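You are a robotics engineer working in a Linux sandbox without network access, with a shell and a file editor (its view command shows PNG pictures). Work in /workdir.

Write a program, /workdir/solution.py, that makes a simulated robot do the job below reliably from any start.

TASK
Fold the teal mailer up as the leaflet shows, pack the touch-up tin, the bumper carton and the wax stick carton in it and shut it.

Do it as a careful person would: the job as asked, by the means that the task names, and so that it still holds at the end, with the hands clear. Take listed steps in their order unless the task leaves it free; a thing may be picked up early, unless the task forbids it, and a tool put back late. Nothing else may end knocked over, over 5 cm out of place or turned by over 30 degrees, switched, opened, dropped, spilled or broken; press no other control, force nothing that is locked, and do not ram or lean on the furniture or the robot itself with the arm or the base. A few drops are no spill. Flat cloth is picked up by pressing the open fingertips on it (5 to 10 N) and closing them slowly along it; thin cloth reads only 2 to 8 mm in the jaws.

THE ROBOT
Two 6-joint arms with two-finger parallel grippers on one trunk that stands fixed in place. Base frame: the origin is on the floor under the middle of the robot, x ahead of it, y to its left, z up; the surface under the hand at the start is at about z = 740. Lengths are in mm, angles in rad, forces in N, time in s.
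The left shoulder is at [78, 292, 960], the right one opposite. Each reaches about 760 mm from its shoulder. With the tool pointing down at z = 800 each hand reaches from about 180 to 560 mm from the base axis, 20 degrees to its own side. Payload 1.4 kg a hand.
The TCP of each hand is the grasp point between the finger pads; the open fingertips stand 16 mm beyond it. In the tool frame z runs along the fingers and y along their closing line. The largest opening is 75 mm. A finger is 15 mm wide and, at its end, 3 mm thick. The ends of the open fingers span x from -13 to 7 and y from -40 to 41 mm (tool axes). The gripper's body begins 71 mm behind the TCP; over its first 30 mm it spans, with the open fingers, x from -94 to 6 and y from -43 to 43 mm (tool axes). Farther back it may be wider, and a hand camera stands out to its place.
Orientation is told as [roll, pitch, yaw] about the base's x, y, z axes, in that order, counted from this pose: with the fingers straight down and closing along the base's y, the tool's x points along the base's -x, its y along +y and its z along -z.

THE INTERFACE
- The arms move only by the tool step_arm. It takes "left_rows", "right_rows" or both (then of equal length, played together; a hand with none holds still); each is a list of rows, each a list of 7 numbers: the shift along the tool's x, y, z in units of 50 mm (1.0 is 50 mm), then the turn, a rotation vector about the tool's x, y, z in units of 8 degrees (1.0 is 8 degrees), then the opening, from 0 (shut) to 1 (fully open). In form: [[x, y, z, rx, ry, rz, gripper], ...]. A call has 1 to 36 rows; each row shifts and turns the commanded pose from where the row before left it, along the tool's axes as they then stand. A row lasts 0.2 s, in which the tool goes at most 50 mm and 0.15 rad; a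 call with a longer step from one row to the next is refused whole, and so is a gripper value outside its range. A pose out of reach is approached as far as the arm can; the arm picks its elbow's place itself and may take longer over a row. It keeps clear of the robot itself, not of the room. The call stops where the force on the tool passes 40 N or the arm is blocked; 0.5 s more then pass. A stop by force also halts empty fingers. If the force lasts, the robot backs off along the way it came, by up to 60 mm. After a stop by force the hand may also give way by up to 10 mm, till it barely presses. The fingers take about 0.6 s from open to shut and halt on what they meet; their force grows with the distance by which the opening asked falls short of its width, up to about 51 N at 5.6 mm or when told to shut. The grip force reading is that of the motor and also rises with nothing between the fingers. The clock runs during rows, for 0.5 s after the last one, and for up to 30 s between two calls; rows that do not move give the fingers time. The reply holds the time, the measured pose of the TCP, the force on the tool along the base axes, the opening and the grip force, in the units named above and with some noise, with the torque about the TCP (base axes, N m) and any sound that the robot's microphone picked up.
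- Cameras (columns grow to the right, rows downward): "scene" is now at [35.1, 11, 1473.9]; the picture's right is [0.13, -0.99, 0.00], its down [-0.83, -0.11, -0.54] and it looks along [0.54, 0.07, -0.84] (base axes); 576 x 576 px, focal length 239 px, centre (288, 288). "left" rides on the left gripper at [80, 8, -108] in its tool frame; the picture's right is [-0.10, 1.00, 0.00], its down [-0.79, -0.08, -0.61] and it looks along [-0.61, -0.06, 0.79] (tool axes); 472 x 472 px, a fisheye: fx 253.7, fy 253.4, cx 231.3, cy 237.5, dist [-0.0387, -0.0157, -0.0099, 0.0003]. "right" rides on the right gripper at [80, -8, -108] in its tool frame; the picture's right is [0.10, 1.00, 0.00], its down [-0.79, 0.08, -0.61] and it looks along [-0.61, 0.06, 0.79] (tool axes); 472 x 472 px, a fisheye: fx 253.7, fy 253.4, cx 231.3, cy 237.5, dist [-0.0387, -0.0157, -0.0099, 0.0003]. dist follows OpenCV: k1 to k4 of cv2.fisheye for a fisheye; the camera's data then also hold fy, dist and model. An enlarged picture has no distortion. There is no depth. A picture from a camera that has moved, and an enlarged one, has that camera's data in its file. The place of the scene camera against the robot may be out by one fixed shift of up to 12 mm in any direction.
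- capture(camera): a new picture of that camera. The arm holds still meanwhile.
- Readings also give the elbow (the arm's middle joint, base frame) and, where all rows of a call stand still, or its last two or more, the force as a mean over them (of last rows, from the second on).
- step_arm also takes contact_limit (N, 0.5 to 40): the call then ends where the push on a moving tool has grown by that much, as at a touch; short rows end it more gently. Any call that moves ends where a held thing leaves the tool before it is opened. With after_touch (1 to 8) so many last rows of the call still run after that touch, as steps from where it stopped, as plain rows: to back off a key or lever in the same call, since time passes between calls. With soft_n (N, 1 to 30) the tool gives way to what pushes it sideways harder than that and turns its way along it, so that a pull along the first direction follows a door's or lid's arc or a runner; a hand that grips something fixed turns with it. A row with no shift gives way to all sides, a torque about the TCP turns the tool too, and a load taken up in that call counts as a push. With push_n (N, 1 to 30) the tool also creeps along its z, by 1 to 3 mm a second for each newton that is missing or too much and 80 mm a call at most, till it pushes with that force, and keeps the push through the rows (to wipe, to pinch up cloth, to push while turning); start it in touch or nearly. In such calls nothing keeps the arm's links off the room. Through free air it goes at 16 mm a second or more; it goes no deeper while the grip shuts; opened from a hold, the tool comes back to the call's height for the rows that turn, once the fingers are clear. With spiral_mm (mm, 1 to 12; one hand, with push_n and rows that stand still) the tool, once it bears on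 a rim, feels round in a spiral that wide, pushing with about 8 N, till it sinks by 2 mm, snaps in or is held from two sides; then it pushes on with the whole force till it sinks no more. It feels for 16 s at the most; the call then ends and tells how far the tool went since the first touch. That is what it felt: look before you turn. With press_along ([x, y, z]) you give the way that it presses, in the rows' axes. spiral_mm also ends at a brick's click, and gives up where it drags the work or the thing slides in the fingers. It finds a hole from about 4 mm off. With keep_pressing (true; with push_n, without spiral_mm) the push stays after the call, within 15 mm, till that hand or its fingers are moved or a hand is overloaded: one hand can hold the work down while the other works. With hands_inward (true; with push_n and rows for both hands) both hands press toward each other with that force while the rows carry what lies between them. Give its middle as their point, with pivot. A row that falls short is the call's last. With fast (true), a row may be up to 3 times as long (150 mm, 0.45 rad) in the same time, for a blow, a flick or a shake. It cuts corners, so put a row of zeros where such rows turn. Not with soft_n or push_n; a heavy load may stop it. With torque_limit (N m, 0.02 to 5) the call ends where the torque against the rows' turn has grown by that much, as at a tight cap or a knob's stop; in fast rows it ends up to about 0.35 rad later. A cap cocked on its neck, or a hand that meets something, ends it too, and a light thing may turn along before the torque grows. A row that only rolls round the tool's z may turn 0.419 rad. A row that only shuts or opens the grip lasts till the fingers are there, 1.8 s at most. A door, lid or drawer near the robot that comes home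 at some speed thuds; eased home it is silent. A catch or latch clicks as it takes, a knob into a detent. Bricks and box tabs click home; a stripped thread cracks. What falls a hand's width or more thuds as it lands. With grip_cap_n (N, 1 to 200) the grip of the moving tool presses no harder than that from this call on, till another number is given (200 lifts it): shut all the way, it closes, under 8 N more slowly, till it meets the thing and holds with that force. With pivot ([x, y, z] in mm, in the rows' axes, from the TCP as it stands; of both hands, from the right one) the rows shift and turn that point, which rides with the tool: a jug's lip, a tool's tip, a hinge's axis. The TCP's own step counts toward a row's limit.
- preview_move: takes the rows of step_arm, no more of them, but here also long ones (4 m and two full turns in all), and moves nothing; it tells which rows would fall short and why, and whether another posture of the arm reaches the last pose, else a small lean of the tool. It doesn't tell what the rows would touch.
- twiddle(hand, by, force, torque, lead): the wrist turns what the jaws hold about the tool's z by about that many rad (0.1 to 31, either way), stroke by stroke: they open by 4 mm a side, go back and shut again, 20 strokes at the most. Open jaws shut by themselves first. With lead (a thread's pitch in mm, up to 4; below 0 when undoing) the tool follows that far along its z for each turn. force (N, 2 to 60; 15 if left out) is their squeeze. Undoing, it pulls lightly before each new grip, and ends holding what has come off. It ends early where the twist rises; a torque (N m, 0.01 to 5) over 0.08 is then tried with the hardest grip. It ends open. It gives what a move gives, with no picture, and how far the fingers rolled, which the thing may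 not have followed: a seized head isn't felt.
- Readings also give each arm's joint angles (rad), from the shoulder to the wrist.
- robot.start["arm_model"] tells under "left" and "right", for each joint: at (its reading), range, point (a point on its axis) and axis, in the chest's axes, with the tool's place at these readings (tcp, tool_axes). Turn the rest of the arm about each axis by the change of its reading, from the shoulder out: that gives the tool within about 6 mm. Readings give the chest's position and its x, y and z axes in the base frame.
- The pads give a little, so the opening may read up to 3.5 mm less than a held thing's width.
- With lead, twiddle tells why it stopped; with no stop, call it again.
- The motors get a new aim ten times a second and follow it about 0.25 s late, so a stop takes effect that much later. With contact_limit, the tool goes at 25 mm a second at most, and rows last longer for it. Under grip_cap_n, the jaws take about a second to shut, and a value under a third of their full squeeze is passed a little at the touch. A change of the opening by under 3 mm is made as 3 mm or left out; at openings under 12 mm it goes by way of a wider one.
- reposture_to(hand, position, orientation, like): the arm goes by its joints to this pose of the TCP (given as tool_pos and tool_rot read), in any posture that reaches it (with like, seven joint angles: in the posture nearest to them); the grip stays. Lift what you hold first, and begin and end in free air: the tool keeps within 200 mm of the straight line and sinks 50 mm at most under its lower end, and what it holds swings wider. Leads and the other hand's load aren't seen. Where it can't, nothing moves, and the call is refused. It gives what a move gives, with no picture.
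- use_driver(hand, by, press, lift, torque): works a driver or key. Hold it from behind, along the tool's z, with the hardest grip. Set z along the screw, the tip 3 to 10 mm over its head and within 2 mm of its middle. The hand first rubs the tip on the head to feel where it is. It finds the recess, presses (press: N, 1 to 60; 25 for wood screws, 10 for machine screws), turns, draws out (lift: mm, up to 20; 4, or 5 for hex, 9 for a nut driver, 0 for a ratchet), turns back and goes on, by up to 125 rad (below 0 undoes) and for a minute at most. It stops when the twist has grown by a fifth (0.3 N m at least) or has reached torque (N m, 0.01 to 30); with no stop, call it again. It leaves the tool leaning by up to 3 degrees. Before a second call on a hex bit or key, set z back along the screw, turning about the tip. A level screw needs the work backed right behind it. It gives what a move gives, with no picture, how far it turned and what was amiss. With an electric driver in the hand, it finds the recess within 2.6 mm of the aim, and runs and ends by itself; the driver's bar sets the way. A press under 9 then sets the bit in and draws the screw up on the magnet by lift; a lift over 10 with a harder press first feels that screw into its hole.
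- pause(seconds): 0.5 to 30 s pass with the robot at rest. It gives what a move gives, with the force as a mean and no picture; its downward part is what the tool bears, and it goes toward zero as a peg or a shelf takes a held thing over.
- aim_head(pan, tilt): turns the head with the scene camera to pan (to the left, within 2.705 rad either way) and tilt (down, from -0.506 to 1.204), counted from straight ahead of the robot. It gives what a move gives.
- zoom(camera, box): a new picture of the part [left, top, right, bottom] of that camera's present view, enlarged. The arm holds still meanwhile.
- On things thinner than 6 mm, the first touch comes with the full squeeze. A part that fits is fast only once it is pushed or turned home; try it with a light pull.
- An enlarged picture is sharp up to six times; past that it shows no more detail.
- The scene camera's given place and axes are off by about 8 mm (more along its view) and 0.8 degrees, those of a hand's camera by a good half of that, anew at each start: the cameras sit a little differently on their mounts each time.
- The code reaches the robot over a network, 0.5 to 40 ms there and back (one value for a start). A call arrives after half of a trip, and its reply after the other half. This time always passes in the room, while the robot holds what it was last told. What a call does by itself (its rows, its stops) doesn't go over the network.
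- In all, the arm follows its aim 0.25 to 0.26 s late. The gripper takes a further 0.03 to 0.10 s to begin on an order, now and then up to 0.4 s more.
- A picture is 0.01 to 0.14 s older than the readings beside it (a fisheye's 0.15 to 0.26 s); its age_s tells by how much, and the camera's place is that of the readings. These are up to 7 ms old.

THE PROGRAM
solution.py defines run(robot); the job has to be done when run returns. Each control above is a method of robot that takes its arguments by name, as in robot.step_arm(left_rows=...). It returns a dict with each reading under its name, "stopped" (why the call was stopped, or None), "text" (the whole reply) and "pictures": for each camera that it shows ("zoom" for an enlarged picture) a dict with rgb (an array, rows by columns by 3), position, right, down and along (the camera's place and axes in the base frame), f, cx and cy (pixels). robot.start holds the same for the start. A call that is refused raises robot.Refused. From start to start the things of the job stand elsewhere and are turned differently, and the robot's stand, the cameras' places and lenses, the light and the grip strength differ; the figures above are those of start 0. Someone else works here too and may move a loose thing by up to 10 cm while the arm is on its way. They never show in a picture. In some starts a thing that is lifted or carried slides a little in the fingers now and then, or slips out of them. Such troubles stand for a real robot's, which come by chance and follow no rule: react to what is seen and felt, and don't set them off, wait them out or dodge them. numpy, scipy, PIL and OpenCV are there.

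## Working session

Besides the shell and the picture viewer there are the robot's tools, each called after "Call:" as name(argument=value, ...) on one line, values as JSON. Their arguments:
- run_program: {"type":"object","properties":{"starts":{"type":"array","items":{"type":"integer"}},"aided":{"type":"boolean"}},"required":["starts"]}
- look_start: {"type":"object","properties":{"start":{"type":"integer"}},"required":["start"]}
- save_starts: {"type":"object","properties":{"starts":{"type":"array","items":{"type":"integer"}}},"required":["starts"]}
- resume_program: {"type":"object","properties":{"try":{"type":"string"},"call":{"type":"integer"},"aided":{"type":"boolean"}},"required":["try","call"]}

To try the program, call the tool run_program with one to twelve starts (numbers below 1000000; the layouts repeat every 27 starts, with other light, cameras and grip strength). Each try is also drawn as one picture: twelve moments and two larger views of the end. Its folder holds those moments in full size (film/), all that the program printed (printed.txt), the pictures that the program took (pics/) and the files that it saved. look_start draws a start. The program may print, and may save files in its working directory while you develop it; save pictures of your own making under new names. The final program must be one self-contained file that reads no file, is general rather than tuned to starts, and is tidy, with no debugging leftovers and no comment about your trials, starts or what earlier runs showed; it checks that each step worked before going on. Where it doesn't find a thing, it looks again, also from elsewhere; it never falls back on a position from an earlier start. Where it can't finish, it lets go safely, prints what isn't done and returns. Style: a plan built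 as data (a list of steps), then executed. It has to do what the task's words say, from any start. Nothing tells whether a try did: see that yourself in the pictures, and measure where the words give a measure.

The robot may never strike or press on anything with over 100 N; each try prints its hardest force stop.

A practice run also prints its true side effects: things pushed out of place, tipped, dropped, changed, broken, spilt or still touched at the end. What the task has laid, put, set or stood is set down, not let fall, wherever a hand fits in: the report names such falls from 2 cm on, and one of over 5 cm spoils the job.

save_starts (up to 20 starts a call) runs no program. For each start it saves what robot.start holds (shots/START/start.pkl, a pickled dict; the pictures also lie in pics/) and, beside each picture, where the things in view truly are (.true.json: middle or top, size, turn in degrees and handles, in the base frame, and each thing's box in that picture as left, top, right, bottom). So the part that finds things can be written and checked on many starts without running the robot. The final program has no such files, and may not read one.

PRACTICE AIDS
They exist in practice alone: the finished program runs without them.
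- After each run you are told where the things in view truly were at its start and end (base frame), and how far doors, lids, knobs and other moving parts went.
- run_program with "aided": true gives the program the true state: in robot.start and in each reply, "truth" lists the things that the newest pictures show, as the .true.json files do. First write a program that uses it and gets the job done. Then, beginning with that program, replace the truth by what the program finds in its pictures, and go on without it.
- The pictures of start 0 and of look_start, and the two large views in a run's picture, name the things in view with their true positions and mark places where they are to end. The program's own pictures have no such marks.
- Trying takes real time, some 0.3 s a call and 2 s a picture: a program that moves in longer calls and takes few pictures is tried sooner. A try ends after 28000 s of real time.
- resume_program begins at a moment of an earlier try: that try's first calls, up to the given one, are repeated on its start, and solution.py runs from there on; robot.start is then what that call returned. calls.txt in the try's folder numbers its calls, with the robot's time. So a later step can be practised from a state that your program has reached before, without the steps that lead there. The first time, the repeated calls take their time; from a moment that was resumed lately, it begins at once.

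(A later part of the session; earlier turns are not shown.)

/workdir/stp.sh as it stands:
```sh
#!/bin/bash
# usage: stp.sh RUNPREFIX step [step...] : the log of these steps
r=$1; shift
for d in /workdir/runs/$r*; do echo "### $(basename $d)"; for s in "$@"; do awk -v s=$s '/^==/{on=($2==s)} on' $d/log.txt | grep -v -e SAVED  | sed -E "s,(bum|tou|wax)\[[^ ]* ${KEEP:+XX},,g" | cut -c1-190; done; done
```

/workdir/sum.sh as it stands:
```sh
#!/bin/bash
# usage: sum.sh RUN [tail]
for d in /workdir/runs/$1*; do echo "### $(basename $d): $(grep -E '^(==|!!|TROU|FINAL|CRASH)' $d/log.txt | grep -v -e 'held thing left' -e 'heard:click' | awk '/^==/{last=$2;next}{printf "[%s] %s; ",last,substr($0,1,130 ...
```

Call:
run_program(starts=[52,53,54,55,56,57,58,59], aided=true)

```text
start 52: the program ran to its end; ended at 1015 s after 591 calls; force stops 0; side effects: none; picture: runs/117_start52/film.png
truly, at the start (base frame, mm): teal mailer middle [361.0, -50.0, 742.0], turned -59.0 degrees; touch-up tin middle [373.0, 447.0, 751.0], turned 52.0 degrees; teal mailer inside top [365.0, -48.0, 743.0], turned -59.0 degrees; bumper carton middle [599.0, -245.0, 750.0], turned 46.0 degrees; wax stick carton middle [435.0, -354.0, 749.0], turned 150.0 degrees; teal mailer left outer wall middle [290.0, 68.0, 742.0], turned to 0.0 degrees (shut 90.0, open 0.0); teal mailer left back ear middle [374.0, 103.0, 742.0], turned to 0.0 degrees (shut 90.0, open 0.0); teal mailer left wall top middle [271.0, 100.0, 742.0], turned to -0.0 degrees (shut 90.0, open 0.0); teal mailer left inner wall middle [251.0, 132.0, 742.0], turned to -0.0 degrees (shut 90.0, open 0.0); teal mailer right front ear middle [349.0, -204.0, 742.0], turned to -0.0 degrees (shut 90.0,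 open 0.0); teal mailer left lid wing middle [455.0, 143.0, 742.0], turned to 0.0 degrees (shut 90.0, open 0.0); teal mailer left front ear middle [220.0, 10.0, 741.0], turned to 0.0 degrees (shut 90.0, open 0.0); teal mailer back wall middle [440.0, -3.0, 742.0], turned to 0.0 degrees (shut 90.0, open 0.0); teal mailer right outer wall middle [433.0, -169.0, 742.0], turned to -0.0 degrees (shut 90.0, open 0.0); teal mailer right wall top middle [452.0, -201.0, 742.0], turned to 0.0 degrees (shut 90.0, open 0.0); teal mailer front wall middle [284.0, -97.0, 741.0], turned to 0.0 degrees (shut 90.0, open 0.0)
truly, at the end (base frame, mm): teal mailer middle [419.0, 0.0, 741.0], turned -89.0 degrees; touch-up tin middle [412.0, 49.0, 754.0], turned 25.0 degrees; teal mailer inside top [423.0, 0.0, 743.0], turned -89.0 degrees; bumper carton middle [425.0, -12.0, 753.0], turned 1.0 degrees; wax stick carton middle [413.0, -63.0, 752.0], turned -179.0 degrees; teal mailer left wall top middle [418.0, 100.0, 811.0], turned to 81.7 degrees (shut 90.0, open 0.0); teal mailer right wall top middle [420.0, -100.0, 811.0], turned to 81.2 degrees (shut 90.0, open 0.0); teal mailer right front ear middle [388.0, -100.0, 775.0], turned to 89.5 degrees (shut 90.0, open 0.0); teal mailer left front ear middle [386.0, 100.0, 775.0], turned to 89.5 degrees (shut 90.0, open 0.0); teal mailer left outer wall middle [418.0, 104.0, 776.0], turned to 89.7 degrees (shut 90.0, open 0.0); teal mailer right outer wall middle [420.0, -103.0, 776.0], turned to 89.7 degrees (shut 90.0, open 0.0); teal mailer left inner wall middle [418.0, 96.0, 778.0], turned to 97.7 degrees (shut 90.0, open 0.0); teal mailer right inner wall middle [420.0, -96.0, 778.0], turned to 98.1 degrees (shut 90.0, open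 0.0); teal mailer left lid wing middle [419.0, 90.0, 783.0], turned to 94.6 degrees (shut 90.0, open 0.0); teal mailer right lid wing middle [422.0, -89.0, 783.0], turned to 97.7 degrees (shut 90.0, open 0.0)
truly, parts that move: teal mailer left outer wall turns from 90 (shut) to 0 (open) degrees: 0 at the start, -2.9 to 90.4 on the way, 89.7 at the end; teal mailer left back ear turns from 90 (shut) to 0 (open) degrees: 0 at the start, -76.5 to 152.6 on the way, 89.5 at the end; teal mailer left wall top turns from 90 (shut) to 0 (open) degrees: -0 at the start, -0.9 to 98.6 on the way, 81.7 at the end; teal mailer left inner wall turns from 90 (shut) to 0 (open) degrees: -0 at the start, -0 to 105.8 on the way, 97.7 at the end; teal mailer right front ear turns from 90 (shut) to 0 (open) degrees: -0 at the start, -77.1 to 159.4 on the way, 89.5 at the end; teal mailer left lid wing turns from 90 (shut) to 0 (open) degrees: 0 at the start, -0.1 to 167.6 on the way, 94.6 at the end; teal mailer left front ear turns from 90 (shut) to 0 (open) degrees: 0 at the start, -77.1 to 160.1 on the way, 89.5 at the end; teal mailer back wall turns from 90 (shut) to 0 (open) degrees: 0 at the start, 0 to 161.9 on the way, 90.9 at the end

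start 53: the program ran to its end; ended at 1113 s after 641 calls; force stops 0; side effects: none; picture: runs/117_start53/film.png
truly, at the start (base frame, mm): teal mailer middle [328.0, 41.0, 741.0], turned -61.0 degrees; touch-up tin middle [552.0, 319.0, 751.0], turned 9.0 degrees; teal mailer inside top [332.0, 43.0, 743.0], turned -61.0 degrees; bumper carton middle [270.0, -249.0, 750.0], turned -1.0 degrees; wax stick carton middle [538.0, -117.0, 749.0], turned -97.0 degrees; teal mailer right front ear middle [310.0, -111.0, 741.0], turned to -0.0 degrees (shut 90.0, open 0.0); teal mailer left back ear middle [347.0, 194.0, 741.0], turned to 0.0 degrees (shut 90.0, open 0.0); teal mailer right outer wall middle [395.0, -80.0, 741.0], turned to -0.0 degrees (shut 90.0, open 0.0); teal mailer left outer wall middle [262.0, 162.0, 741.0], turned to -0.0 degrees (shut 90.0, open 0.0); teal mailer left lid wing middle [430.0, 231.0, 741.0], turned to 0.0 degrees (shut 90.0, open 0.0); teal mailer right wall top middle [413.0, -113.0, 741.0], turned to 0.0 degrees (shut 90.0, open 0.0); teal mailer back wall middle [408.0, 85.0, 741.0], turned to -0.0 degrees (shut 90.0, open 0.0); teal mailer left wall top middle [244.0, 196.0, 741.0], turned to 0.0 degrees (shut 90.0, open 0.0); teal mailer right inner wall middle [431.0, -145.0, 741.0], turned to 0.0 degrees (shut 90.0, open 0.0); teal mailer front wall middle [249.0, -2.0, 741.0], turned to 0.0 degrees (shut 90.0, open 0.0); teal mailer left inner wall middle [226.0, 228.0, 741.0], turned to 0.0 degrees (shut 90.0, open 0.0)
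truly, at the end (base frame, mm): teal mailer middle [419.0, 3.0, 741.0], turned -90.0 degrees; touch-up tin middle [423.0, 53.0, 754.0], turned -7.0 degrees; teal mailer inside top [423.0, 3.0, 743.0], turned -90.0 degrees; bumper carton middle [421.0, -7.0, 753.0], turned 1.0 degrees; wax stick carton middle [421.0, -60.0, 752.0], turned -179.0 degrees; teal mailer left wall top middle [419.0, 103.0, 811.0], turned to 80.7 degrees (shut 90.0, open 0.0); teal mailer left front ear middle [387.0, 103.0, 775.0], turned to 89.5 degrees (shut 90.0, open 0.0); teal mailer right wall top middle [419.0, -97.0, 811.0], turned to 80.4 degrees (shut 90.0, open 0.0); teal mailer right front ear middle [388.0, -97.0, 775.0], turned to 89.5 degrees (shut 90.0, open 0.0); teal mailer left outer wall middle [419.0, 106.0, 776.0], turned to 89.7 degrees (shut 90.0, open 0.0); teal mailer left inner wall middle [419.0, 99.0, 778.0], turned to 98.6 degrees (shut 90.0, open 0.0); teal mailer right outer wall middle [419.0, -101.0, 776.0], turned to 89.7 degrees (shut 90.0, open 0.0); teal mailer left lid wing middle [421.0, 93.0, 783.0], turned to 94.0 degrees (shut 90.0, open 0.0); teal mailer right inner wall middle [419.0, -94.0, 778.0], turned to 99.0 degrees (shut 90.0, open 0.0); teal mailer right lid wing middle [421.0, -88.0, 783.0], turned to 93.3 degrees (shut 90.0, open 0.0)
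truly, parts that move: teal mailer right front ear turns from 90 (shut) to 0 (open) degrees: -0 at the start, -77.8 to 160.4 on the way, 89.5 at the end; teal mailer left back ear turns from 90 (shut) to 0 (open) degrees: 0 at the start, -78.6 to 152.4 on the way, 89.5 at the end; teal mailer right outer wall turns from 90 (shut) to 0 (open) degrees: -0 at the start, -0.1 to 90.4 on the way, 89.7 at the end; teal mailer left outer wall turns from 90 (shut) to 0 (open) degrees: -0 at the start, -3.6 to 90.4 on the way, 89.7 at the end; teal mailer left lid wing turns from 90 (shut) to 0 (open) degrees: 0 at the start, -0.1 to 165.7 on the way, 94 at the end; teal mailer right wall top turns from 90 (shut) to 0 (open) degrees: 0 at the start, -1.2 to 99.5 on the way, 80.4 at the end; teal mailer back wall turns from 90 (shut) to 0 (open) degrees: -0 at the start, -0 to 162.5 on the way, 90.9 at the end; teal mailer left wall top turns from 90 (shut) to 0 (open) degrees: 0 at the start, -0.7 to 99.4 on the way, 80.7 at the end
Trouble in the step "pack the tin": the tin is not in the fingers.

start 54: the program ran to its end; ended at 1057 s after 598 calls; force stops 0; side effects: none; picture: runs/117_start54/film.png
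truly, at the start (base frame, mm): teal mailer middle [440.0, 57.0, 741.0], turned -71.0 degrees; touch-up tin middle [645.0, 437.0, 751.0], turned 155.0 degrees; teal mailer inside top [444.0, 58.0, 743.0], turned -71.0 degrees; bumper carton middle [640.0, -152.0, 750.0], turned 142.0 degrees; wax stick carton middle [466.0, -243.0, 749.0], turned 179.0 degrees; teal mailer left front ear middle [314.0, 145.0, 741.0], turned to -0.0 degrees (shut 90.0, open 0.0); teal mailer left outer wall middle [394.0, 187.0, 741.0], turned to -0.0 degrees (shut 90.0, open 0.0); teal mailer left wall top middle [382.0, 222.0, 741.0], turned to 0.0 degrees (shut 90.0, open 0.0); teal mailer front wall middle [355.0, 26.0, 741.0], turned to 0.0 degrees (shut 90.0, open 0.0); teal mailer right front ear middle [397.0, -91.0, 741.0], turned to -0.0 degrees (shut 90.0, open 0.0); teal mailer left inner wall middle [369.0, 258.0, 741.0], turned to 0.0 degrees (shut 90.0, open 0.0); teal mailer left back ear middle [483.0, 204.0, 741.0], turned to 0.0 degrees (shut 90.0, open 0.0); teal mailer right outer wall middle [486.0, -74.0, 741.0], turned to -0.0 degrees (shut 90.0, open 0.0); teal mailer right wall top middle [498.0, -109.0, 741.0], turned to 0.0 degrees (shut 90.0, open 0.0); teal mailer back wall middle [526.0, 87.0, 741.0], turned to -0.0 degrees (shut 90.0, open 0.0); teal mailer right inner wall middle [511.0, -144.0, 741.0], turned to 0.0 degrees (shut 90.0, open 0.0)
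truly, at the end (base frame, mm): teal mailer middle [407.0, -7.0, 741.0], turned -90.0 degrees; touch-up tin middle [408.0, 46.0, 754.0], turned 142.0 degrees; teal mailer inside top [411.0, -7.0, 743.0], turned -90.0 degrees; bumper carton middle [410.0, -19.0, 753.0], turned -180.0 degrees; wax stick carton middle [401.0, -71.0, 752.0], turned -179.0 degrees; teal mailer right wall top middle [408.0, -107.0, 811.0], turned to 80.2 degrees (shut 90.0, open 0.0); teal mailer right front ear middle [376.0, -107.0, 775.0], turned to 89.5 degrees (shut 90.0, open 0.0); teal mailer left wall top middle [407.0, 93.0, 811.0], turned to 80.9 degrees (shut 90.0, open 0.0); teal mailer left front ear middle [375.0, 93.0, 775.0], turned to 89.5 degrees (shut 90.0, open 0.0); teal mailer right outer wall middle [408.0, -111.0, 776.0], turned to 89.7 degrees (shut 90.0, open 0.0); teal mailer right inner wall middle [408.0, -103.0, 778.0], turned to 99.1 degrees (shut 90.0, open 0.0); teal mailer left outer wall middle [407.0, 96.0, 776.0], turned to 89.7 degrees (shut 90.0, open 0.0); teal mailer right lid wing middle [410.0, -96.0, 783.0], turned to 96.1 degrees (shut 90.0, open 0.0); teal mailer left inner wall middle [407.0, 89.0, 778.0], turned to 98.4 degrees (shut 90.0, open 0.0); teal mailer left lid wing middle [409.0, 82.0, 783.0], turned to 96.1 degrees (shut 90.0, open 0.0)
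truly, parts that move: teal mailer left front ear turns from 90 (shut) to 0 (open) degrees: -0 at the start, -77.7 to 158.1 on the way, 89.5 at the end; teal mailer left outer wall turns from 90 (shut) to 0 (open) degrees: -0 at the start, -3 to 90.4 on the way, 89.7 at the end; teal mailer left wall top turns from 90 (shut) to 0 (open) degrees: 0 at the start, -0.8 to 99.4 on the way, 80.9 at the end; teal mailer front wall turns from 90 (shut) to 0 (open) degrees: 0 at the start, 0 to 162.5 on the way, 89.4 at the end; teal mailer right front ear turns from 90 (shut) to 0 (open) degrees: -0 at the start, -77.7 to 157.6 on the way, 89.5 at the end; teal mailer left inner wall turns from 90 (shut) to 0 (open) degrees: 0 at the start, 0 to 110 on the way, 98.4 at the end; teal mailer left back ear turns from 90 (shut) to 0 (open) degrees: 0 at the start, -77.2 to 152.6 on the way, 89.5 at the end; teal mailer right outer wall turns from 90 (shut) to 0 (open) degrees: -0 at the start, -0.5 to 90.4 on the way, 89.7 at the end

start 55: the program ran to its end; ended at 1071 s after 623 calls; force stops 0; side effects: none; picture: runs/117_start55/film.png
truly, at the start (base frame, mm): teal mailer middle [461.0, 11.0, 741.0], turned -57.0 degrees; touch-up tin middle [534.0, 298.0, 751.0], turned -71.0 degrees; teal mailer inside top [464.0, 14.0, 743.0], turned -57.0 degrees; bumper carton middle [467.0, -381.0, 750.0], turned 167.0 degrees; wax stick carton middle [714.0, -113.0, 749.0], turned 85.0 degrees; teal mailer front wall middle [385.0, -38.0, 741.0], turned to 0.0 degrees (shut 90.0, open 0.0); teal mailer left front ear middle [318.0, 67.0, 741.0], turned to -0.0 degrees (shut 90.0, open 0.0); teal mailer right front ear middle [454.0, -142.0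, 741.0], turned to -0.0 degrees (shut 90.0, open 0.0); teal mailer left wall top middle [365.0, 159.0, 741.0], turned to 0.0 degrees (shut 90.0, open 0.0); teal mailer left inner wall middle [345.0, 190.0, 741.0], turned to 0.0 degrees (shut 90.0, open 0.0); teal mailer left outer wall middle [386.0, 127.0, 741.0], turned to -0.0 degrees (shut 90.0, open 0.0); teal mailer left back ear middle [468.0, 165.0, 741.0], turned to 0.0 degrees (shut 90.0, open 0.0); teal mailer right outer wall middle [536.0, -104.0, 741.0], turned to -0.0 degrees (shut 90.0, open 0.0); teal mailer right wall top middle [557.0, -136.0, 741.0], turned to 0.0 degrees (shut 90.0, open 0.0); teal mailer back wall middle [537.0, 61.0, 741.0], turned to -0.0 degrees (shut 90.0, open 0.0); teal mailer right inner wall middle [577.0, -167.0, 741.0], turned to 0.0 degrees (shut 90.0, open 0.0)
truly, at the end (base frame, mm): teal mailer middle [412.0, -5.0, 741.0], turned -89.0 degrees; touch-up tin middle [414.0, 44.0, 754.0], turned -71.0 degrees; teal mailer inside top [416.0, -5.0, 743.0], turned -89.0 degrees; bumper carton middle [416.0, -17.0, 753.0], turned -179.0 degrees; wax stick carton middle [406.0, -70.0, 752.0], turned 2.0 degrees; teal mailer right wall top middle [414.0, -105.0, 811.0], turned to 80.7 degrees (shut 90.0, open 0.0); teal mailer right front ear middle [383.0, -105.0, 775.0], turned to 89.5 degrees (shut 90.0, open 0.0); teal mailer left wall top middle [411.0, 95.0, 811.0], turned to 80.9 degrees (shut 90.0, open 0.0); teal mailer left front ear middle [379.0, 95.0, 775.0], turned to 89.5 degrees (shut 90.0, open 0.0); teal mailer right outer wall middle [414.0, -108.0, 776.0], turned to 89.7 degrees (shut 90.0, open 0.0); teal mailer left outer wall middle [411.0, 99.0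, 776.0], turned to 89.7 degrees (shut 90.0, open 0.0); teal mailer right inner wall middle [414.0, -101.0, 778.0], turned to 98.6 degrees (shut 90.0, open 0.0); teal mailer right lid wing middle [416.0, -95.0, 783.0], turned to 94.8 degrees (shut 90.0, open 0.0); teal mailer left inner wall middle [411.0, 92.0, 778.0], turned to 98.4 degrees (shut 90.0, open 0.0); teal mailer left lid wing middle [413.0, 69.0, 791.0], turned to 136.3 degrees (shut 90.0, open 0.0)
truly, parts that move: teal mailer front wall turns from 90 (shut) to 0 (open) degrees: 0 at the start, 0 to 162.6 on the way, 89.4 at the end; teal mailer left front ear turns from 90 (shut) to 0 (open) degrees: -0 at the start, -78.1 to 159.4 on the way, 89.5 at the end; teal mailer right front ear turns from 90 (shut) to 0 (open) degrees: -0 at the start, -78.1 to 158.7 on the way, 89.5 at the end; teal mailer left wall top turns from 90 (shut) to 0 (open) degrees: 0 at the start, -1 to 98.7 on the way, 80.9 at the end; teal mailer left inner wall turns from 90 (shut) to 0 (open) degrees: 0 at the start, 0 to 110.8 on the way, 98.4 at the end; teal mailer left outer wall turns from 90 (shut) to 0 (open) degrees: -0 at the start, -3.5 to 90.4 on the way, 89.7 at the end; teal mailer left back ear turns from 90 (shut) to 0 (open) degrees: 0 at the start, -78.7 to 152.7 on the way, 89.5 at the end; teal mailer right outer wall turns from 90 (shut) to 0 (open) degrees: -0 at the start, -0.3 to 90.4 on the way, 89.7 at the end

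start 56: the program ran to its end; ended at 1045 s after 603 calls; force stops 0; side effects: none; picture: runs/117_start56/film.png
truly, at the start (base frame, mm): teal mailer middle [318.0, 161.0, 741.0], turned -90.0 degrees; touch-up tin middle [542.0, 418.0, 751.0], turned 157.0 degrees; teal mailer inside top [322.0, 161.0, 743.0], turned -90.0 degrees; bumper carton middle [520.0, -54.0, 750.0], turned -152.0 degrees; wax stick carton middle [496.0, -177.0, 749.0], turned 99.0 degrees; teal mailer left outer wall middle [317.0, 299.0, 741.0], turned to -0.0 degrees (shut 90.0, open 0.0); teal mailer left wall top middle [317.0, 337.0, 741.0], turned to 0.0 degrees (shut 90.0, open 0.0); teal mailer left front ear middle [228.0, 286.0, 741.0], turned to -0.0 degrees (shut 90.0, open 0.0); teal mailer left back ear middle [407.0, 287.0, 741.0], turned to 0.0 degrees (shut 90.0, open 0.0); teal mailer front wall middle [227.0, 160.0, 741.0], turned to 0.0 degrees (shut 90.0, open 0.0); teal mailer left inner wall middle [317.0, 374.0, 741.0], turned to 0.0 degrees (shut 90.0, open 0.0); teal mailer back wall middle [409.0, 162.0, 741.0], turned to -0.0 degrees (shut 90.0, open 0.0); teal mailer left lid wing middle [498.0, 280.0, 741.0], turned to 0.0 degrees (shut 90.0, open 0.0); teal mailer lid middle [498.0, 162.0, 741.0], turned to -0.0 degrees (shut 90.0, open 0.0); teal mailer right outer wall middle [319.0, 23.0, 741.0], turned to -0.0 degrees (shut 90.0, open 0.0); teal mailer right front ear middle [229.0, 35.0, 741.0], turned to -0.0 degrees (shut 90.0, open 0.0)
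truly, at the end (base frame, mm): teal mailer middle [415.0, 8.0, 741.0], turned -88.0 degrees; touch-up tin middle [415.0, 60.0, 754.0], turned 145.0 degrees; teal mailer inside top [419.0, 8.0, 743.0], turned -88.0 degrees; bumper carton middle [421.0, -2.0, 753.0], turned -178.0 degrees; wax stick carton middle [415.0, -55.0, 752.0], turned 3.0 degrees; teal mailer left wall top middle [412.0, 108.0, 811.0], turned to 81.5 degrees (shut 90.0, open 0.0); teal mailer left front ear middle [381.0, 107.0, 775.0], turned to 89.6 degrees (shut 90.0, open 0.0); teal mailer right wall top middle [419.0, -92.0, 811.0], turned to 80.4 degrees (shut 90.0, open 0.0); teal mailer right front ear middle [387.0, -93.0, 775.0], turned to 89.5 degrees (shut 90.0, open 0.0); teal mailer left outer wall middle [412.0, 111.0, 776.0], turned to 89.7 degrees (shut 90.0, open 0.0); teal mailer left inner wall middle [412.0, 104.0, 778.0], turned to 97.8 degrees (shut 90.0, open 0.0); teal mailer right outer wall middle [419.0, -96.0, 776.0], turned to 89.7 degrees (shut 90.0, open 0.0); teal mailer left lid wing middle [414.0, 97.0, 783.0], turned to 97.0 degrees (shut 90.0, open 0.0); teal mailer right inner wall middle [418.0, -89.0, 778.0], turned to 98.9 degrees (shut 90.0, open 0.0); teal mailer right lid wing middle [420.0, -82.0, 783.0], turned to 94.4 degrees (shut 90.0, open 0.0)
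truly, parts that move: teal mailer left outer wall turns from 90 (shut) to 0 (open) degrees: -0 at the start, -3 to 90.4 on the way, 89.7 at the end; teal mailer left wall top turns from 90 (shut) to 0 (open) degrees: 0 at the start, -0.8 to 99.1 on the way, 81.5 at the end; teal mailer left front ear turns from 90 (shut) to 0 (open) degrees: -0 at the start, -77.6 to 158.3 on the way, 89.6 at the end; teal mailer left back ear turns from 90 (shut) to 0 (open) degrees: 0 at the start, -76 to 152 on the way, 89.5 at the end; teal mailer front wall turns from 90 (shut) to 0 (open) degrees: 0 at the start, 0 to 162.4 on the way, 89.4 at the end; teal mailer left inner wall turns from 90 (shut) to 0 (open) degrees: 0 at the start, 0 to 110.1 on the way, 97.8 at the end; teal mailer back wall turns from 90 (shut) to 0 (open) degrees: -0 at the start, -0 to 161.7 on the way, 90.9 at the end; teal mailer left lid wing turns from 90 (shut) to 0 (open) degrees: 0 at the start, 0 to 169 on the way, 97 at the end

start 57: the program ran to its end; ended at 1113 s after 642 calls; force stops 1, the hardest at 40 N; side effects: none; picture: runs/117_start57/film.png
truly, at the start (base frame, mm): teal mailer middle [355.0, 83.0, 741.0], turned -73.0 degrees; touch-up tin middle [559.0, 389.0, 751.0], turned 30.0 degrees; teal mailer inside top [359.0, 84.0, 743.0], turned -73.0 degrees; bumper carton middle [418.0, -270.0, 750.0], turned -79.0 degrees; wax stick carton middle [569.0, -295.0, 749.0], turned -69.0 degrees; teal mailer right front ear middle [307.0, -63.0, 741.0], turned to -0.0 degrees (shut 90.0, open 0.0); teal mailer left outer wall middle [314.0, 215.0, 741.0], turned to -0.0 degrees (shut 90.0, open 0.0); teal mailer left back ear middle [403.0, 229.0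, 741.0], turned to 0.0 degrees (shut 90.0, open 0.0); teal mailer right wall top middle [408.0, -85.0, 741.0], turned to 0.0 degrees (shut 90.0, open 0.0); teal mailer right outer wall middle [397.0, -49.0, 741.0], turned to -0.0 degrees (shut 90.0, open 0.0); teal mailer left wall top middle [302.0, 251.0, 741.0], turned to 0.0 degrees (shut 90.0, open 0.0); teal mailer right inner wall middle [419.0, -120.0, 741.0], turned to 0.0 degrees (shut 90.0, open 0.0); teal mailer back wall middle [442.0, 110.0, 741.0], turned to -0.0 degrees (shut 90.0, open 0.0); teal mailer left front ear middle [232.0, 175.0, 741.0], turned to -0.0 degrees (shut 90.0, open 0.0); teal mailer left inner wall middle [291.0, 286.0, 741.0], turned to 0.0 degrees (shut 90.0, open 0.0); teal mailer front wall middle [269.0, 56.0, 741.0], turned to 0.0 degrees (shut 90.0, open 0.0)
truly, at the end (base frame, mm): teal mailer middle [423.0, -5.0, 741.0], turned -89.0 degrees; touch-up tin middle [427.0, 45.0, 754.0], turned 19.0 degrees; teal mailer inside top [427.0, -5.0, 743.0], turned -89.0 degrees; bumper carton middle [424.0, -16.0, 753.0], turned 0.0 degrees; wax stick carton middle [422.0, -68.0, 752.0], turned 1.0 degrees; teal mailer right wall top middle [424.0, -105.0, 811.0], turned to 80.8 degrees (shut 90.0, open 0.0); teal mailer right front ear middle [392.0, -105.0, 775.0], turned to 89.5 degrees (shut 90.0, open 0.0); teal mailer left wall top middle [421.0, 95.0, 811.0], turned to 80.7 degrees (shut 90.0, open 0.0); teal mailer left front ear middle [390.0, 95.0, 775.0], turned to 89.6 degrees (shut 90.0, open 0.0); teal mailer right outer wall middle [424.0, -108.0, 776.0], turned to 89.7 degrees (shut 90.0, open 0.0); teal mailer left outer wall middle [421.0, 99.0, 776.0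], turned to 89.7 degrees (shut 90.0, open 0.0); teal mailer right inner wall middle [424.0, -101.0, 778.0], turned to 98.6 degrees (shut 90.0, open 0.0); teal mailer left inner wall middle [421.0, 92.0, 778.0], turned to 98.6 degrees (shut 90.0, open 0.0); teal mailer right lid wing middle [425.0, -93.0, 783.0], turned to 97.6 degrees (shut 90.0, open 0.0); teal mailer left lid wing middle [423.0, 84.0, 783.0], turned to 97.3 degrees (shut 90.0, open 0.0)
truly, parts that move: teal mailer right front ear turns from 90 (shut) to 0 (open) degrees: -0 at the start, -76.9 to 159.6 on the way, 89.5 at the end; teal mailer left outer wall turns from 90 (shut) to 0 (open) degrees: -0 at the start, -3.1 to 90.4 on the way, 89.7 at the end; teal mailer left back ear turns from 90 (shut) to 0 (open) degrees: 0 at the start, -75.5 to 150.8 on the way, 89.9 at the end; teal mailer right wall top turns from 90 (shut) to 0 (open) degrees: 0 at the start, -1.6 to 99.3 on the way, 80.8 at the end; teal mailer right outer wall turns from 90 (shut) to 0 (open) degrees: -0 at the start, -0 to 90.4 on the way, 89.7 at the end; teal mailer left wall top turns from 90 (shut) to 0 (open) degrees: 0 at the start, -1.6 to 99.1 on the way, 80.7 at the end; teal mailer right inner wall turns from 90 (shut) to 0 (open) degrees: 0 at the start, 0 to 110.5 on the way, 98.6 at the end; teal mailer back wall turns from 90 (shut) to 0 (open) degrees: -0 at the start, -0 to 161.6 on the way, 90.9 at the end
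Trouble in the step "roll the right side wall and latch it": a hand was held up.

start 58: the program ran to its end; ended at 1255 s after 740 calls; force stops 0; side effects: none; picture: runs/117_start58/film.png
truly, at the start (base frame, mm): teal mailer middle [356.0, 84.0, 741.0], turned -74.0 degrees; teal mailer inside top [360.0, 85.0, 743.0], turned -74.0 degrees; bumper carton middle [431.0, -290.0, 750.0], turned -28.0 degrees; wax stick carton middle [545.0, -87.0, 749.0], turned -155.0 degrees; teal mailer left outer wall middle [319.0, 217.0, 741.0], turned to -0.0 degrees (shut 90.0, open 0.0); teal mailer left wall top middle [309.0, 254.0, 741.0], turned to 0.0 degrees (shut 90.0, open 0.0); teal mailer left back ear middle [409.0, 229.0, 741.0], turned to 0.0 degrees (shut 90.0, open 0.0); teal mailer left inner wall middle [299.0, 290.0, 741.0], turned to 0.0 degrees (shut 90.0, open 0.0); teal mailer left front ear middle [236.0, 181.0, 741.0], turned to -0.0 degrees (shut 90.0, open 0.0); teal mailer back wall middle [444.0, 109.0, 741.0], turned to -0.0 degrees (shut 90.0, open 0.0); teal mailer front wall middle [269.0, 60.0, 741.0], turned to 0.0 degrees (shut 90.0, open 0.0); teal mailer left lid wing middle [498.0, 246.0, 741.0], turned to 0.0 degrees (shut 90.0, open 0.0); teal mailer right front ear middle [304.0, -60.0, 741.0], turned to -0.0 degrees (shut 90.0, open 0.0); teal mailer lid middle [530.0, 133.0, 741.0], turned to -0.0 degrees (shut 90.0, open 0.0); teal mailer right outer wall middle [394.0, -48.0, 741.0], turned to -0.0 degrees (shut 90.0, open 0.0); teal mailer right wall top middle [404.0, -85.0, 741.0], turned to 0.0 degrees (shut 90.0, open 0.0)
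truly, at the end (base frame, mm): teal mailer right wall top middle [414.0, -120.0, 811.0], turned to 81.1 degrees (shut 90.0, open 0.0); teal mailer right outer wall middle [414.0, -123.0, 776.0], turned to 89.7 degrees (shut 90.0, open 0.0); teal mailer right inner wall middle [414.0, -116.0, 778.0], turned to 98.2 degrees (shut 90.0, open 0.0); teal mailer right lid wing middle [415.0, -108.0, 783.0], turned to 96.4 degrees (shut 90.0, open 0.0); teal mailer left wall top middle [402.0, 80.0, 811.0], turned to 81.4 degrees (shut 90.0, open 0.0); teal mailer left outer wall middle [401.0, 84.0, 776.0], turned to 89.7 degrees (shut 90.0, open 0.0); teal mailer left inner wall middle [402.0, 77.0, 778.0], turned to 98.0 degrees (shut 90.0, open 0.0); teal mailer left lid wing middle [404.0, 69.0, 783.0], turned to 97.2 degrees (shut 90.0, open 0.0)
truly, parts that move: teal mailer left outer wall turns from 90 (shut) to 0 (open) degrees: -0 at the start, -3.4 to 90.4 on the way, 89.7 at the end; teal mailer left wall top turns from 90 (shut) to 0 (open) degrees: 0 at the start, -0.8 to 99.2 on the way, 81.4 at the end; teal mailer left back ear turns from 90 (shut) to 0 (open) degrees: 0 at the start, -77.3 to 151.2 on the way, 89.5 at the end; teal mailer left inner wall turns from 90 (shut) to 0 (open) degrees: 0 at the start, 0 to 110.2 on the way, 98 at the end; teal mailer left front ear turns from 90 (shut) to 0 (open) degrees: -0 at the start, -77.3 to 155.9 on the way, 90 at the end; teal mailer back wall turns from 90 (shut) to 0 (open) degrees: -0 at the start, -0 to 162.1 on the way, 90.5 at the end; teal mailer front wall turns from 90 (shut) to 0 (open) degrees: 0 at the start, 0 to 162.4 on the way, 89.4 at the end; teal mailer left lid wing turns from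 90 (shut) to 0 (open) degrees: 0 at the start, 0 to 169.6 on the way, 97.2 at the end
Trouble in the step "tuck the flap in": the tuck flap has slipped from the fingers.
Trouble in the step "tuck the flap in": the card does not give way.
Trouble in the step "press the lid shut": it does not look right.

start 59: the program ran to its end; ended at 1039 s after 605 calls; force stops 0; side effects: none; picture: runs/117_start59/film.png
truly, at the start (base frame, mm): teal mailer middle [317.0, 143.0, 741.0], turned -59.0 degrees; touch-up tin middle [342.0, 491.0, 751.0], turned 169.0 degrees; teal mailer inside top [320.0, 145.0, 743.0], turned -59.0 degrees; bumper carton middle [548.0, 14.0, 750.0], turned 15.0 degrees; wax stick carton middle [410.0, -204.0, 749.0], turned -118.0 degrees; teal mailer right front ear middle [304.0, -11.0, 741.0], turned to -0.0 degrees (shut 90.0, open 0.0); teal mailer left back ear middle [330.0, 296.0, 741.0], turned to 0.0 degrees (shut 90.0, open 0.0); teal mailer left lid wing middle [412.0, 336.0, 741.0], turned to 0.0 degrees (shut 90.0, open 0.0); teal mailer front wall middle [239.0, 96.0, 741.0], turned to 0.0 degrees (shut 90.0, open 0.0); teal mailer right outer wall middle [387.0, 24.0, 741.0], turned to -0.0 degrees (shut 90.0, open 0.0); teal mailer back wall middle [395.0, 189.0, 741.0], turned to -0.0 degrees (shut 90.0, open 0.0); teal mailer lid middle [472.0, 235.0, 741.0], turned to -0.0 degrees (shut 90.0, open 0.0); teal mailer left outer wall middle [246.0, 261.0, 741.0], turned to -0.0 degrees (shut 90.0, open 0.0); teal mailer right wall top middle [406.0, -8.0, 741.0], turned to 0.0 degrees (shut 90.0, open 0.0); teal mailer left wall top middle [227.0, 294.0, 741.0], turned to 0.0 degrees (shut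 90.0, open 0.0); teal mailer right inner wall middle [426.0, -40.0, 741.0], turned to 0.0 degrees (shut 90.0, open 0.0)
truly, at the end (base frame, mm): teal mailer middle [407.0, -5.0, 741.0], turned -95.0 degrees; touch-up tin middle [412.0, 45.0, 754.0], turned 104.0 degrees; teal mailer inside top [411.0, -5.0, 743.0], turned -95.0 degrees; bumper carton middle [414.0, -15.0, 753.0], turned -5.0 degrees; wax stick carton middle [406.0, -65.0, 752.0], turned 176.0 degrees; teal mailer right wall top middle [399.0, -104.0, 811.0], turned to 81.2 degrees (shut 90.0, open 0.0); teal mailer right front ear middle [367.0, -102.0, 775.0], turned to 89.5 degrees (shut 90.0, open 0.0); teal mailer left front ear middle [383.0, 98.0, 775.0], turned to 89.7 degrees (shut 90.0, open 0.0); teal mailer left wall top middle [415.0, 95.0, 811.0], turned to 80.4 degrees (shut 90.0, open 0.0); teal mailer right outer wall middle [398.0, -108.0, 776.0], turned to 89.7 degrees (shut 90.0, open 0.0); teal mailer right inner wall middle [399.0, -101.0, 778.0], turned to 98.1 degrees (shut 90.0, open 0.0); teal mailer left outer wall middle [415.0, 99.0, 776.0], turned to 89.7 degrees (shut 90.0, open 0.0); teal mailer right lid wing middle [401.0, -94.0, 783.0], turned to 94.9 degrees (shut 90.0, open 0.0); teal mailer left inner wall middle [415.0, 91.0, 778.0], turned to 98.9 degrees (shut 90.0, open 0.0); teal mailer left lid wing middle [416.0, 85.0, 783.0], turned to 94.7 degrees (shut 90.0, open 0.0)
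truly, parts that move: teal mailer right front ear turns from 90 (shut) to 0 (open) degrees: -0 at the start, -78 to 160.4 on the way, 89.5 at the end; teal mailer left back ear turns from 90 (shut) to 0 (open) degrees: 0 at the start, -77.6 to 153.8 on the way, 89.5 at the end; teal mailer left lid wing turns from 90 (shut) to 0 (open) degrees: 0 at the start, 0 to 167.6 on the way, 94.7 at the end; teal mailer front wall turns from 90 (shut) to 0 (open) degrees: 0 at the start, 0 to 162.6 on the way, 89.4 at the end; teal mailer right outer wall turns from 90 (shut) to 0 (open) degrees: -0 at the start, -0 to 90.4 on the way, 89.7 at the end; teal mailer back wall turns from 90 (shut) to 0 (open) degrees: -0 at the start, -0 to 162.2 on the way, 90.9 at the end; teal mailer lid turns from 90 (shut) to 0 (open) degrees: -0 at the start, -5.7 to 91.5 on the way, 91.4 at the end; teal mailer left outer wall turns from 90 (shut) to 0 (open) degrees: -0 at the start, -2.7 to 90.4 on the way, 89.7 at the end
```

```bash
cd /workdir; ./sum.sh 117
```

```text
### 117_start52: [28] FINAL ok lid~89 lt=82 lw=95 lid=92 rt=81 rw=98 tuck=88; last: 28
### 117_start53: [21] TROUBLE 21 the tin is not in the fingers; [28] FINAL ok lid~89 lt=81 lw=94 lid=91 rt=80 rw=93 tuck=88; last: 28
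### 117_start54: [28] FINAL ok lid~90 lt=81 lw=96 lid=92 rt=80 rw=96 tuck=88; last: 28
### 117_start55: [28] FINAL ok lid~88 lt=81 lw=136 lid=91 rt=81 rw=95 tuck=88; last: 28
### 117_start56: [28] FINAL ok lid~88 lt=82 lw=97 lid=91 rt=80 rw=94 tuck=88; last: 28
### 117_start57: [19] !! 399 stopped in row 12 (right hand): FORCE (the readings are from after the stop); [19] TROUBLE 19 a hand was held up; [28] FINAL ok lid~89 lt=81 lw=97 lid=92 rt=81 rw=98 tuck=88; last: 28
### 117_start58: [27] TROUBLE 27 the tuck flap has slipped from the fingers; [27] TROUBLE 27 the card does not give way; [28] TROUBLE 28 it does not look right; [28] FINAL ok lid~89 lt=81 lw=97 lid=92 rt=81 rw=96 tuck=88; last: 28
### 117_start59: [28] FINAL ok lid~89 lt=80 lw=95 lid=91 rt=81 rw=95 tuck=88; last: 28
```

```bash
cd /workdir; KEEP=1 ./stp.sh 117_start55 24 25 26 27 28 | grep -E -e 'lw=' -e '==' -e 'tou' | cut -c1-150; echo; ./stp.sh 117_start57 19 | head -24; echo; ./stp.sh 117_start58 26 27 28 | grep -v -e let_go -e change_hold -e survey -e withdraw -e locate_m | cut -c1-140 | head -120
```

```text
== 24 fold the left wing in
[519] take:7 tou[412,50,754]-71 | r [51,61,196] e[1,-1,0] g2
[523] fold_flap:18 bum[410,-14,753]-178 lw=47 m[404,-2]-88 tou[407,47,754]-69 wax[402,-68,752]4 | l [121,26,128] e[-2,-5,-4] g0
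[524] fold_flap:18 lw=95 m[405,-2]-88 tou[407,47,754]-70 wax[402,-68,752]3 | l [90,18,129] e[-4,-3,-3] g0
[525] fold_flap:18 bum[411,-14,753]-178 lw=168 m[406,-2]-89 tou[409,48,754]-70 wax[402,-67,753]3 | l [48,41,133] e[-3,2,1] g0
[527] fold_flap:21 bum[412,-14,753]-179 lw=97 tou[410,48,754]-71 wax[402,-67,752]2 | l [135,-28,169] e[-1,0,-2] g0
== 25 fold the right wing in
[538] take:4 bum[411,-14,753]-178 tou[409,47,754]-70 wax[402,-68,753]3 | l [50,57,194] e[0,-3,-2] g2
== 26 bend the tuck flap
[550] bend_tuck:6 bum[411,-14,755]-179t3 m[405,-2]-89t3 tou[409,48,756]-71t3 tuck=38 wax[402,-67,755]2t3 | l [53,41,190] e[3,-4,-2] g2
[551] bend_tuck:6 bum[412,-14,756]-179t4 lid=5 m[405,-2]-89t4 tou[410,47,758]-71t4 tuck=62 wax[402,-67,757]2t4 | l [53,43,185] e[3,1,-2] g2
[552] bend_tuck:6 bum[412,-15,755]-179t3 lid=4 m[405,-2]-89t3 tou[410,47,756]-71t3 tuck=83 wax[402,-68,755]2t3 | l [53,40,182] e[3,0,0] g2
[553] straddle:3 bum[412,-15,755]-179t2 m[406,-2]-90t2 tou[410,47,756]-71t2 wax[402,-68,754]2t2 | r [-2,2,222] e[-2,-1,-6] g62
[556] straddle:6 bum[412,-15,754]-179t1 lid=2 m[406,-2]-90t1 tou[410,47,755]-71t1 wax[402,-68,754]2t1 | r [-1,6,190] e[-1,0,0] g56
[559] bend_tuck:10 bum[416,-16,753]-179 lid=5 m[412,-4]-89 tou[413,46,754]-70 tuck=89 wax[406,-70,752]2 | l [54,41,180] e[4,0,-1] g28
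[561] bend_tuck:12 lw=95 tuck=90 | l [230,-30,188] e[0,0,-2] g28
[570] take:9 front=90 m[413,-4]-89 tou[414,46,754]-70 | l [99,-24,72] e[-1,1,-2] g0
== 27 tuck the flap in
[586] tuck_in:24 lid=25 tou[413,46,754]-70 | r [0,-28,130] e[0,1,0] g51
[589] tuck_in:24 bum[416,-17,753]-179 lid=34 tou[413,46,754]-71 tuck=113 wax[406,-70,752]2 | r [1,-35,123] e[1,-3,-1] g48
[600] tuck_in:24 lid=58 tou[414,46,754]-71 tuck=115 | r [-1,-47,85] e[-1,0,1] g48
[601] tuck_in:24 lw=96 lid=63 tuck=112 | r [0,-49,79] e[0,-1,-1] g48
[603] tuck_in:27 lw=112 lid=76 tuck=101 | r [0,-6,92] e[0,0,-5] g70
== 28 press the lid shut
[604] press_home:7 bum[416,-17,753]-179 lw=113 lid=78 tuck=100 | r [0,-6,90] e[0,3,0] g70
[605] press_home:7 bum[416,-16,753]-179 lw=114 tou[414,45,754]-71 | r [-2,-8,88] e[-2,3,8] g70
[606] press_home:7 lw=137 lid=92 tuck=88 | r [-2,-9,75] e[-2,3,2] g70
[611] release:1 m[412,-5]-89 tou[414,44,754]-71 | l [165,-24,133] e[1,1,-2] g0
FINAL ok lid~88 lt=81 lw=136 lid=91 rt=81 rw=95 tuck=88

### 117_start57
== 19 roll the right side wall and latch it
[398] turn_side:34  | r [276,-11,25] e[1,-3,-5] g0
!! 399 stopped in row 12 (right hand): FORCE (the readings are from after the stop)
[399] turn_side:35 ri=14 rt=1 | r [241,-6,9] e[0,0,0] g0
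TROUBLE 19 a hand was held up
RECOVER
[400] withdraw:8  | r [326,347,58] e[4,-2,-2] g0
[401] withdraw:8  | l [70,411,162] e[-16,23,53] g0
[402] let_go:14  | l [426,217,191] e[-4,7,-19] g0
[404] let_go:14  | r [428,210,212] e[-2,0,2] g0
[406] survey:2  | l [429,210,207] e[-1,0,-3] g0 | r [429,209,211] e[-1,-1,1] g0
[409] locate_mailer:9  | l [198,338,179] e[-1,-3,-1] g75 | r [200,340,179] e[-1,-1,-1] g75
[411] see l locate_mailer:15 159 0.91  [-3.   1.   0.4]
[411] see r locate_mailer:15 205 0.9  [-0.8 -3.7  0.8] rfe:87/91 rbe:90/93
rescan rt:0>6/1
[413] see l locate_mailer:15 161 0.93  [-0.2  0.7  0.5] rfe:87/91 rt:6/1
[413] see r locate_mailer:15 203 0.89  [-0.4 -0.8  0.3] rfe:86/91 rt:6/1 rbe:90/93
[413] find wax (array([ 583.7, -295.5]), 5) [594, -297, 749]1
[413] find tin (array([547.8, 389.4]), -1) [559, 389, 751]30
[413] find bum (array([ 507.6, -395.5]), 174) [520, -396, 750]-12
recovered rfe:86/91 rt:6/1
== 19 roll the right side wall and latch it
[414] change_hold:6  | l [234,-29,188] e[4,1,-2] g75 | r [234,-29,189] e[4,1,-1] g75

### 117_start58
== 26 bend the tuck flap
[527] bend_tuck:6 lid=6 m[391,-1]-90t1 tuck=14 | l [53,40,196] e[3,-10,2] g2
[528] bend_tuck:6 m[391,-1]-90t3 tuck=40 | l [53,43,193] e[3,-2,2] g2
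[529] bend_tuck:6 lid=5 m[392,-1]-90t5 tuck=63 | l [53,44,187] e[3,2,0] g2
[530] bend_tuck:6 lid=4 m[391,-1]-90t3 tuck=83 | l [53,40,181] e[3,0,-1] g2
[531] straddle:3 m[392,-1]-90t2 | r [-4,0,228] e[-4,-4,0] g62
[532] see r straddle:4 101 0.95  [ 2.8 -1.3 -1.4] back:89/90 lid:1/3 tuck:83/83
[535] straddle:6 lid=2 | r [0,4,190] e[0,-2,-1] g56
[536] straddle:7 m[392,-1]-90t1 | r [1,5,189] e[1,0,1] g53
[537] straddle:8 tuck=84 | r [3,9,187] e[3,1,3] g53
[538] bend_tuck:10 m[392,-1]-90t3 tuck=87 | l [50,44,184] e[0,2,3] g28
[540] bend_tuck:12 m[393,-1]-90t2 tuck=89 | l [230,-30,189] e[0,0,-1] g28
[541] take:1 m[393,-2]-90t2 | l [164,-27,133] e[0,-2,-3] g0
[542] see l take:2 141 0.59 REJECTED [0. 0. 0.]
[543] see l take:2 148 0.65  [ 1.6  1.3 -0.9]
[544] take:3  | l [120,-27,85] e[2,-2,-5] g0
[545] see l take:4 105 0.58  [-2.1 -0.1 -1. ]
[548] take:5 tuck=90 | l [106,-23,80] e[2,2,1] g0
[549] take:9 lid=-0 m[393,-2]-90 tuck=91 | l [104,-26,69] e[4,-1,-5] g0
== 27 tuck the flap in
[550] see r tuck_in:11 110 0.94  [-3.1 -1.5  0.7] back:89/89 lid:-1/-0 tuck:90/91
[551] tuck_in:24 lid=1 tuck=102 | r [0,10,174] e[0,-2,-4] g49
[552] tuck_in:24 lid=4 tuck=110 | r [0,5,165] e[0,-6,-8] g49
[553] tuck_in:24 lid=3 tuck=105 | r [-2,4,170] e[-2,-6,2] g49
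[554] tuck_in:24  | r [-2,4,170] e[-2,-5,7] g49
[555] tuck_in:24 tuck=110 | r [-1,6,166] e[-1,-2,3] g49
[556] see r tuck_in:11 95 0.93  [ 1.2 -0.8  0.5] back:89/90 lid:3/3 tuck:107/110
[557] tuck_in:24 lid=2 tuck=114 | r [1,9,164] e[1,3,0] g49
[558] tuck_in:24  | r [0,8,163] e[0,2,2] g49
[559] tuck_in:24  | r [0,7,163] e[0,2,3] g49
[560] tuck_in:24 lid=6 | r [1,2,159] e[1,-2,2] g49
[561] tuck_in:24  | r [1,2,159] e[1,-1,2] g49
[562] see r tuck_in:11 92 0.87  [ 1.4  0.8 -0.5] back:89/90 lid:7/7 tuck:113/115
[563] tuck_in:24 back=90 lid=10 | r [2,-4,155] e[2,-2,2] g49
[564] tuck_in:24 lid=12 | r [1,-9,152] e[1,-1,4] g49
[565] tuck_in:24  | r [0,-12,150] e[0,1,5] g50
[566] tuck_in:24  | r [0,-13,149] e[0,5,10] g49
[567] see r tuck_in:11 114 0.81  [ 2.9 -0.8  0. ] back:89/90 lid:15/12 tuck:111/115
[568] tuck_in:24 lid=27 m[394,-2]-90 | r [3,-24,134] e[3,-11,-9] g50
!! 569 stopped in row 2 (right hand): the held thing left the tool
[570] tuck_in:24 lid=31 m[395,-2]-89 | r [3,-26,130] e[3,-8,-8] g49
[571] tuck_in:24 m[398,-2]-88 | r [3,-23,131] e[3,0,-1] g49
[572] tuck_in:24 back=89 lid=32 | r [3,-24,129] e[3,2,2] g49
[573] see r tuck_in:11 154 0.7  [-3.6 -4.2  0.9] back:89/89 lid:33/32 tuck:114/115
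[574] tuck_in:24 lid=42 | r [0,-36,115] e[0,-4,-2] g49
[575] tuck_in:24 lid=47 | r [0,-39,109] e[0,-3,-2] g49
[576] tuck_in:24 back=91 lid=40 m[420,-1]-84 | r [-1,-21,112] e[-1,17,8] g49
[577] tuck_in:24 lid=49 m[421,-1]-84 tuck=108 | r [0,-30,102] e[0,10,4] g49
[578] see r tuck_in:11 21 0.16 REJECTED [0. 0. 0.] back:89/91 lid:48/49 tuck:114/107
TROUBLE 27 the tuck flap has slipped from the fingers
RECOVER
rescan lid:24>30/23 tuck:115>0/68
[595] look_at_lid:2  | r [173,-45,149] e[-2,0,-1] g50
rescan lid:25>27/23
[597] see r look_at_lid:6 256 0.75  [ 1.2 -0.2  0. ] back:89/91 lid:24/23 tuck:68/68
recovered
== 27 tuck the flap in
[599] take:1  | l [162,-27,133] e[-2,-2,-2] g0
[600] see l take:2 120 0.56 REJECTED [0. 0. 0.]
[601] see l take:2 116 0.54  [ 3.4 -1.2  0.6]
[602] take:3  | l [117,-29,87] e[-1,-4,-2] g0
[603] see l take:4 126 0.57  [-1.3 -0.6 -0.1]
[606] take:5  | l [102,-21,83] e[-2,4,4] g0
[607] take:9  | l [100,-22,73] e[0,3,-1] g0
[608] straddle:3 | r [-1,-47,210] e[-1,0,1] g62
[609] see r straddle:4 99 0.57 REJECTED [0. 0. 0.] back:89/91 lid:25/23 tuck:68/68
[610] see r straddle:4 104 0.62  [ 1.9  1.5 -0.3] back:89/91 lid:25/23 tuck:65/68
[612] straddle:6  | r [0,-44,175] e[0,0,0] g56
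[613] straddle:7 tuck=77 | r [1,-42,165] e[1,1,-7] g53
[614] straddle:8 back=89 lid=22 tuck=82 | r [3,-31,166] e[3,8,-2] g53
[615] see r tuck_in:11 96 0.82  [-1.6 -3.3  0.4] back:89/89 lid:23/22 tuck:78/82
[616] tuck_in:24 back=87 lid=17 tuck=89 | r [1,-18,170] e[1,13,11] g50
[617] tuck_in:24 back=85 lid=19 | r [1,-16,168] e[1,12,15] g50
[618] tuck_in:24 back=84 tuck=91 | r [-1,-16,167] e[-1,10,20] g50
TROUBLE 27 the card does not give way
RECOVER
rescan lid:17>20/17 tuck:99>96/68
[635] look_at_lid:2  | r [175,-45,149] e[0,0,-1] g50
rescan
[637] see r look_at_lid:6 314 0.84  [1.9 0.4 0.2] back:89/89 lid:17/17 tuck:68/68
recovered
== 27 tuck the flap in
[639] take:1  | l [163,-27,133] e[0,-2,-2] g0
[640] see l take:2 154 0.62  [ 4.1 -0.5 -0.2]
[641] take:3  | l [118,-27,89] e[0,-2,-1] g0
[642] see l take:4 108 0.5  [-0.5 -0.6  0.5]
[645] take:5  | l [103,-25,79] e[-1,0,0] g0
[646] take:9 m[400,-13]-90 | l [102,-24,73] e[2,1,-1] g0
[647] straddle:3 | r [1,-32,221] e[1,0,-1] g62
[648] see r straddle:4 139 0.81  [ 2.3 -0.2 -0.8] back:89/89 lid:17/18 tuck:63/69
[651] straddle:6  | r [0,-29,191] e[0,0,0] g56
[652] straddle:7  | r [3,-29,184] e[3,0,-3] g53
[653] straddle:8 lid=19 tuck=82 | r [4,-20,172] e[4,6,-11] g53
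[654] see r tuck_in:11 138 0.53  [-1.5 -1.7  0.7] back:89/89 lid:19/19 tuck:77/82
[655] tuck_in:24 tuck=97 | r [3,-18,162] e[3,6,-3] g50
[656] tuck_in:24 lid=22 tuck=102 | r [2,-21,156] e[2,1,-3] g50
[657] tuck_in:24 lid=26 tuck=103 | r [2,-26,149] e[2,-6,-4] g50
[658] tuck_in:24 lid=29 tuck=106 | r [1,-29,143] e[1,-9,-4] g50
[659] tuck_in:24 lid=27 tuck=110 | r [-1,-24,144] e[-1,-3,-1] g50
[660] see r tuck_in:11 129 0.73  [ 3.6 -2.7 -2.4] back:89/89 lid:30/27 tuck:105/110
[661] tuck_in:24 lid=26 tuck=113 | r [-6,-28,137] e[-6,2,6] g50
[662] tuck_in:24 tuck=115 | r [-5,-28,135] e[-5,2,6] g50
[663] tuck_in:24 lid=29 | r [-3,-30,130] e[-3,-1,4] g50
[664] tuck_in:24 lid=33 m[401,-13]-90 rt=81 | r [-2,-32,126] e[-2,-3,2] g48
[665] tuck_in:24 lid=35 | r [-1,-33,124] e[-1,-4,1] g48
[666] see r tuck_in:11 127 0.81  [-3.7  1.1  1.3] back:89/89 lid:36/35 tuck:113/115
[667] tuck_in:24 lid=42 | r [-5,-38,114] e[-5,-3,2] g48
[668] tuck_in:24 lid=46 ri=98 | r [-4,-40,108] e[-4,-2,2] g48
[669] tuck_in:24 lid=50 m[401,-14]-90 | r [-4,-42,101] e[-4,-2,1] g48
[670] tuck_in:24 lid=54 m[406,-15]-87 | r [0,-39,93] e[0,2,-1] g48
[671] see r tuck_in:11 76 0.44  [-5.7 -1.6 -1.4] back:89/89 lid:55/54 tuck:115/115
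[672] tuck_in:24 lid=56 m[407,-15]-87 | r [-5,-41,89] e[-5,3,3] g48
[673] tuck_in:24 lid=61 m[407,-16]-87 | r [-1,-42,82] e[-1,2,-2] g48
[674] tuck_in:24 lid=63 | r [0,-42,80] e[0,2,-1] g48
[675] tuck_in:24 lid=64 | r [1,-42,78] e[1,2,-1] g48
[676] see r tuck_in:11 156 0.72  [-2.4 -0.9 -0.1] back:89/89 lid:63/64 tuck:115/115
[677] tuck_in:27 front=90 lw=99 lid=71 tuck=104 | r [2,-6,92] e[2,1,-5] g70
== 28 press the lid shut
[678] press_home:7 lw=105 lid=76 tuck=101 | r [3,-7,86] e[3,2,-4] g70
```

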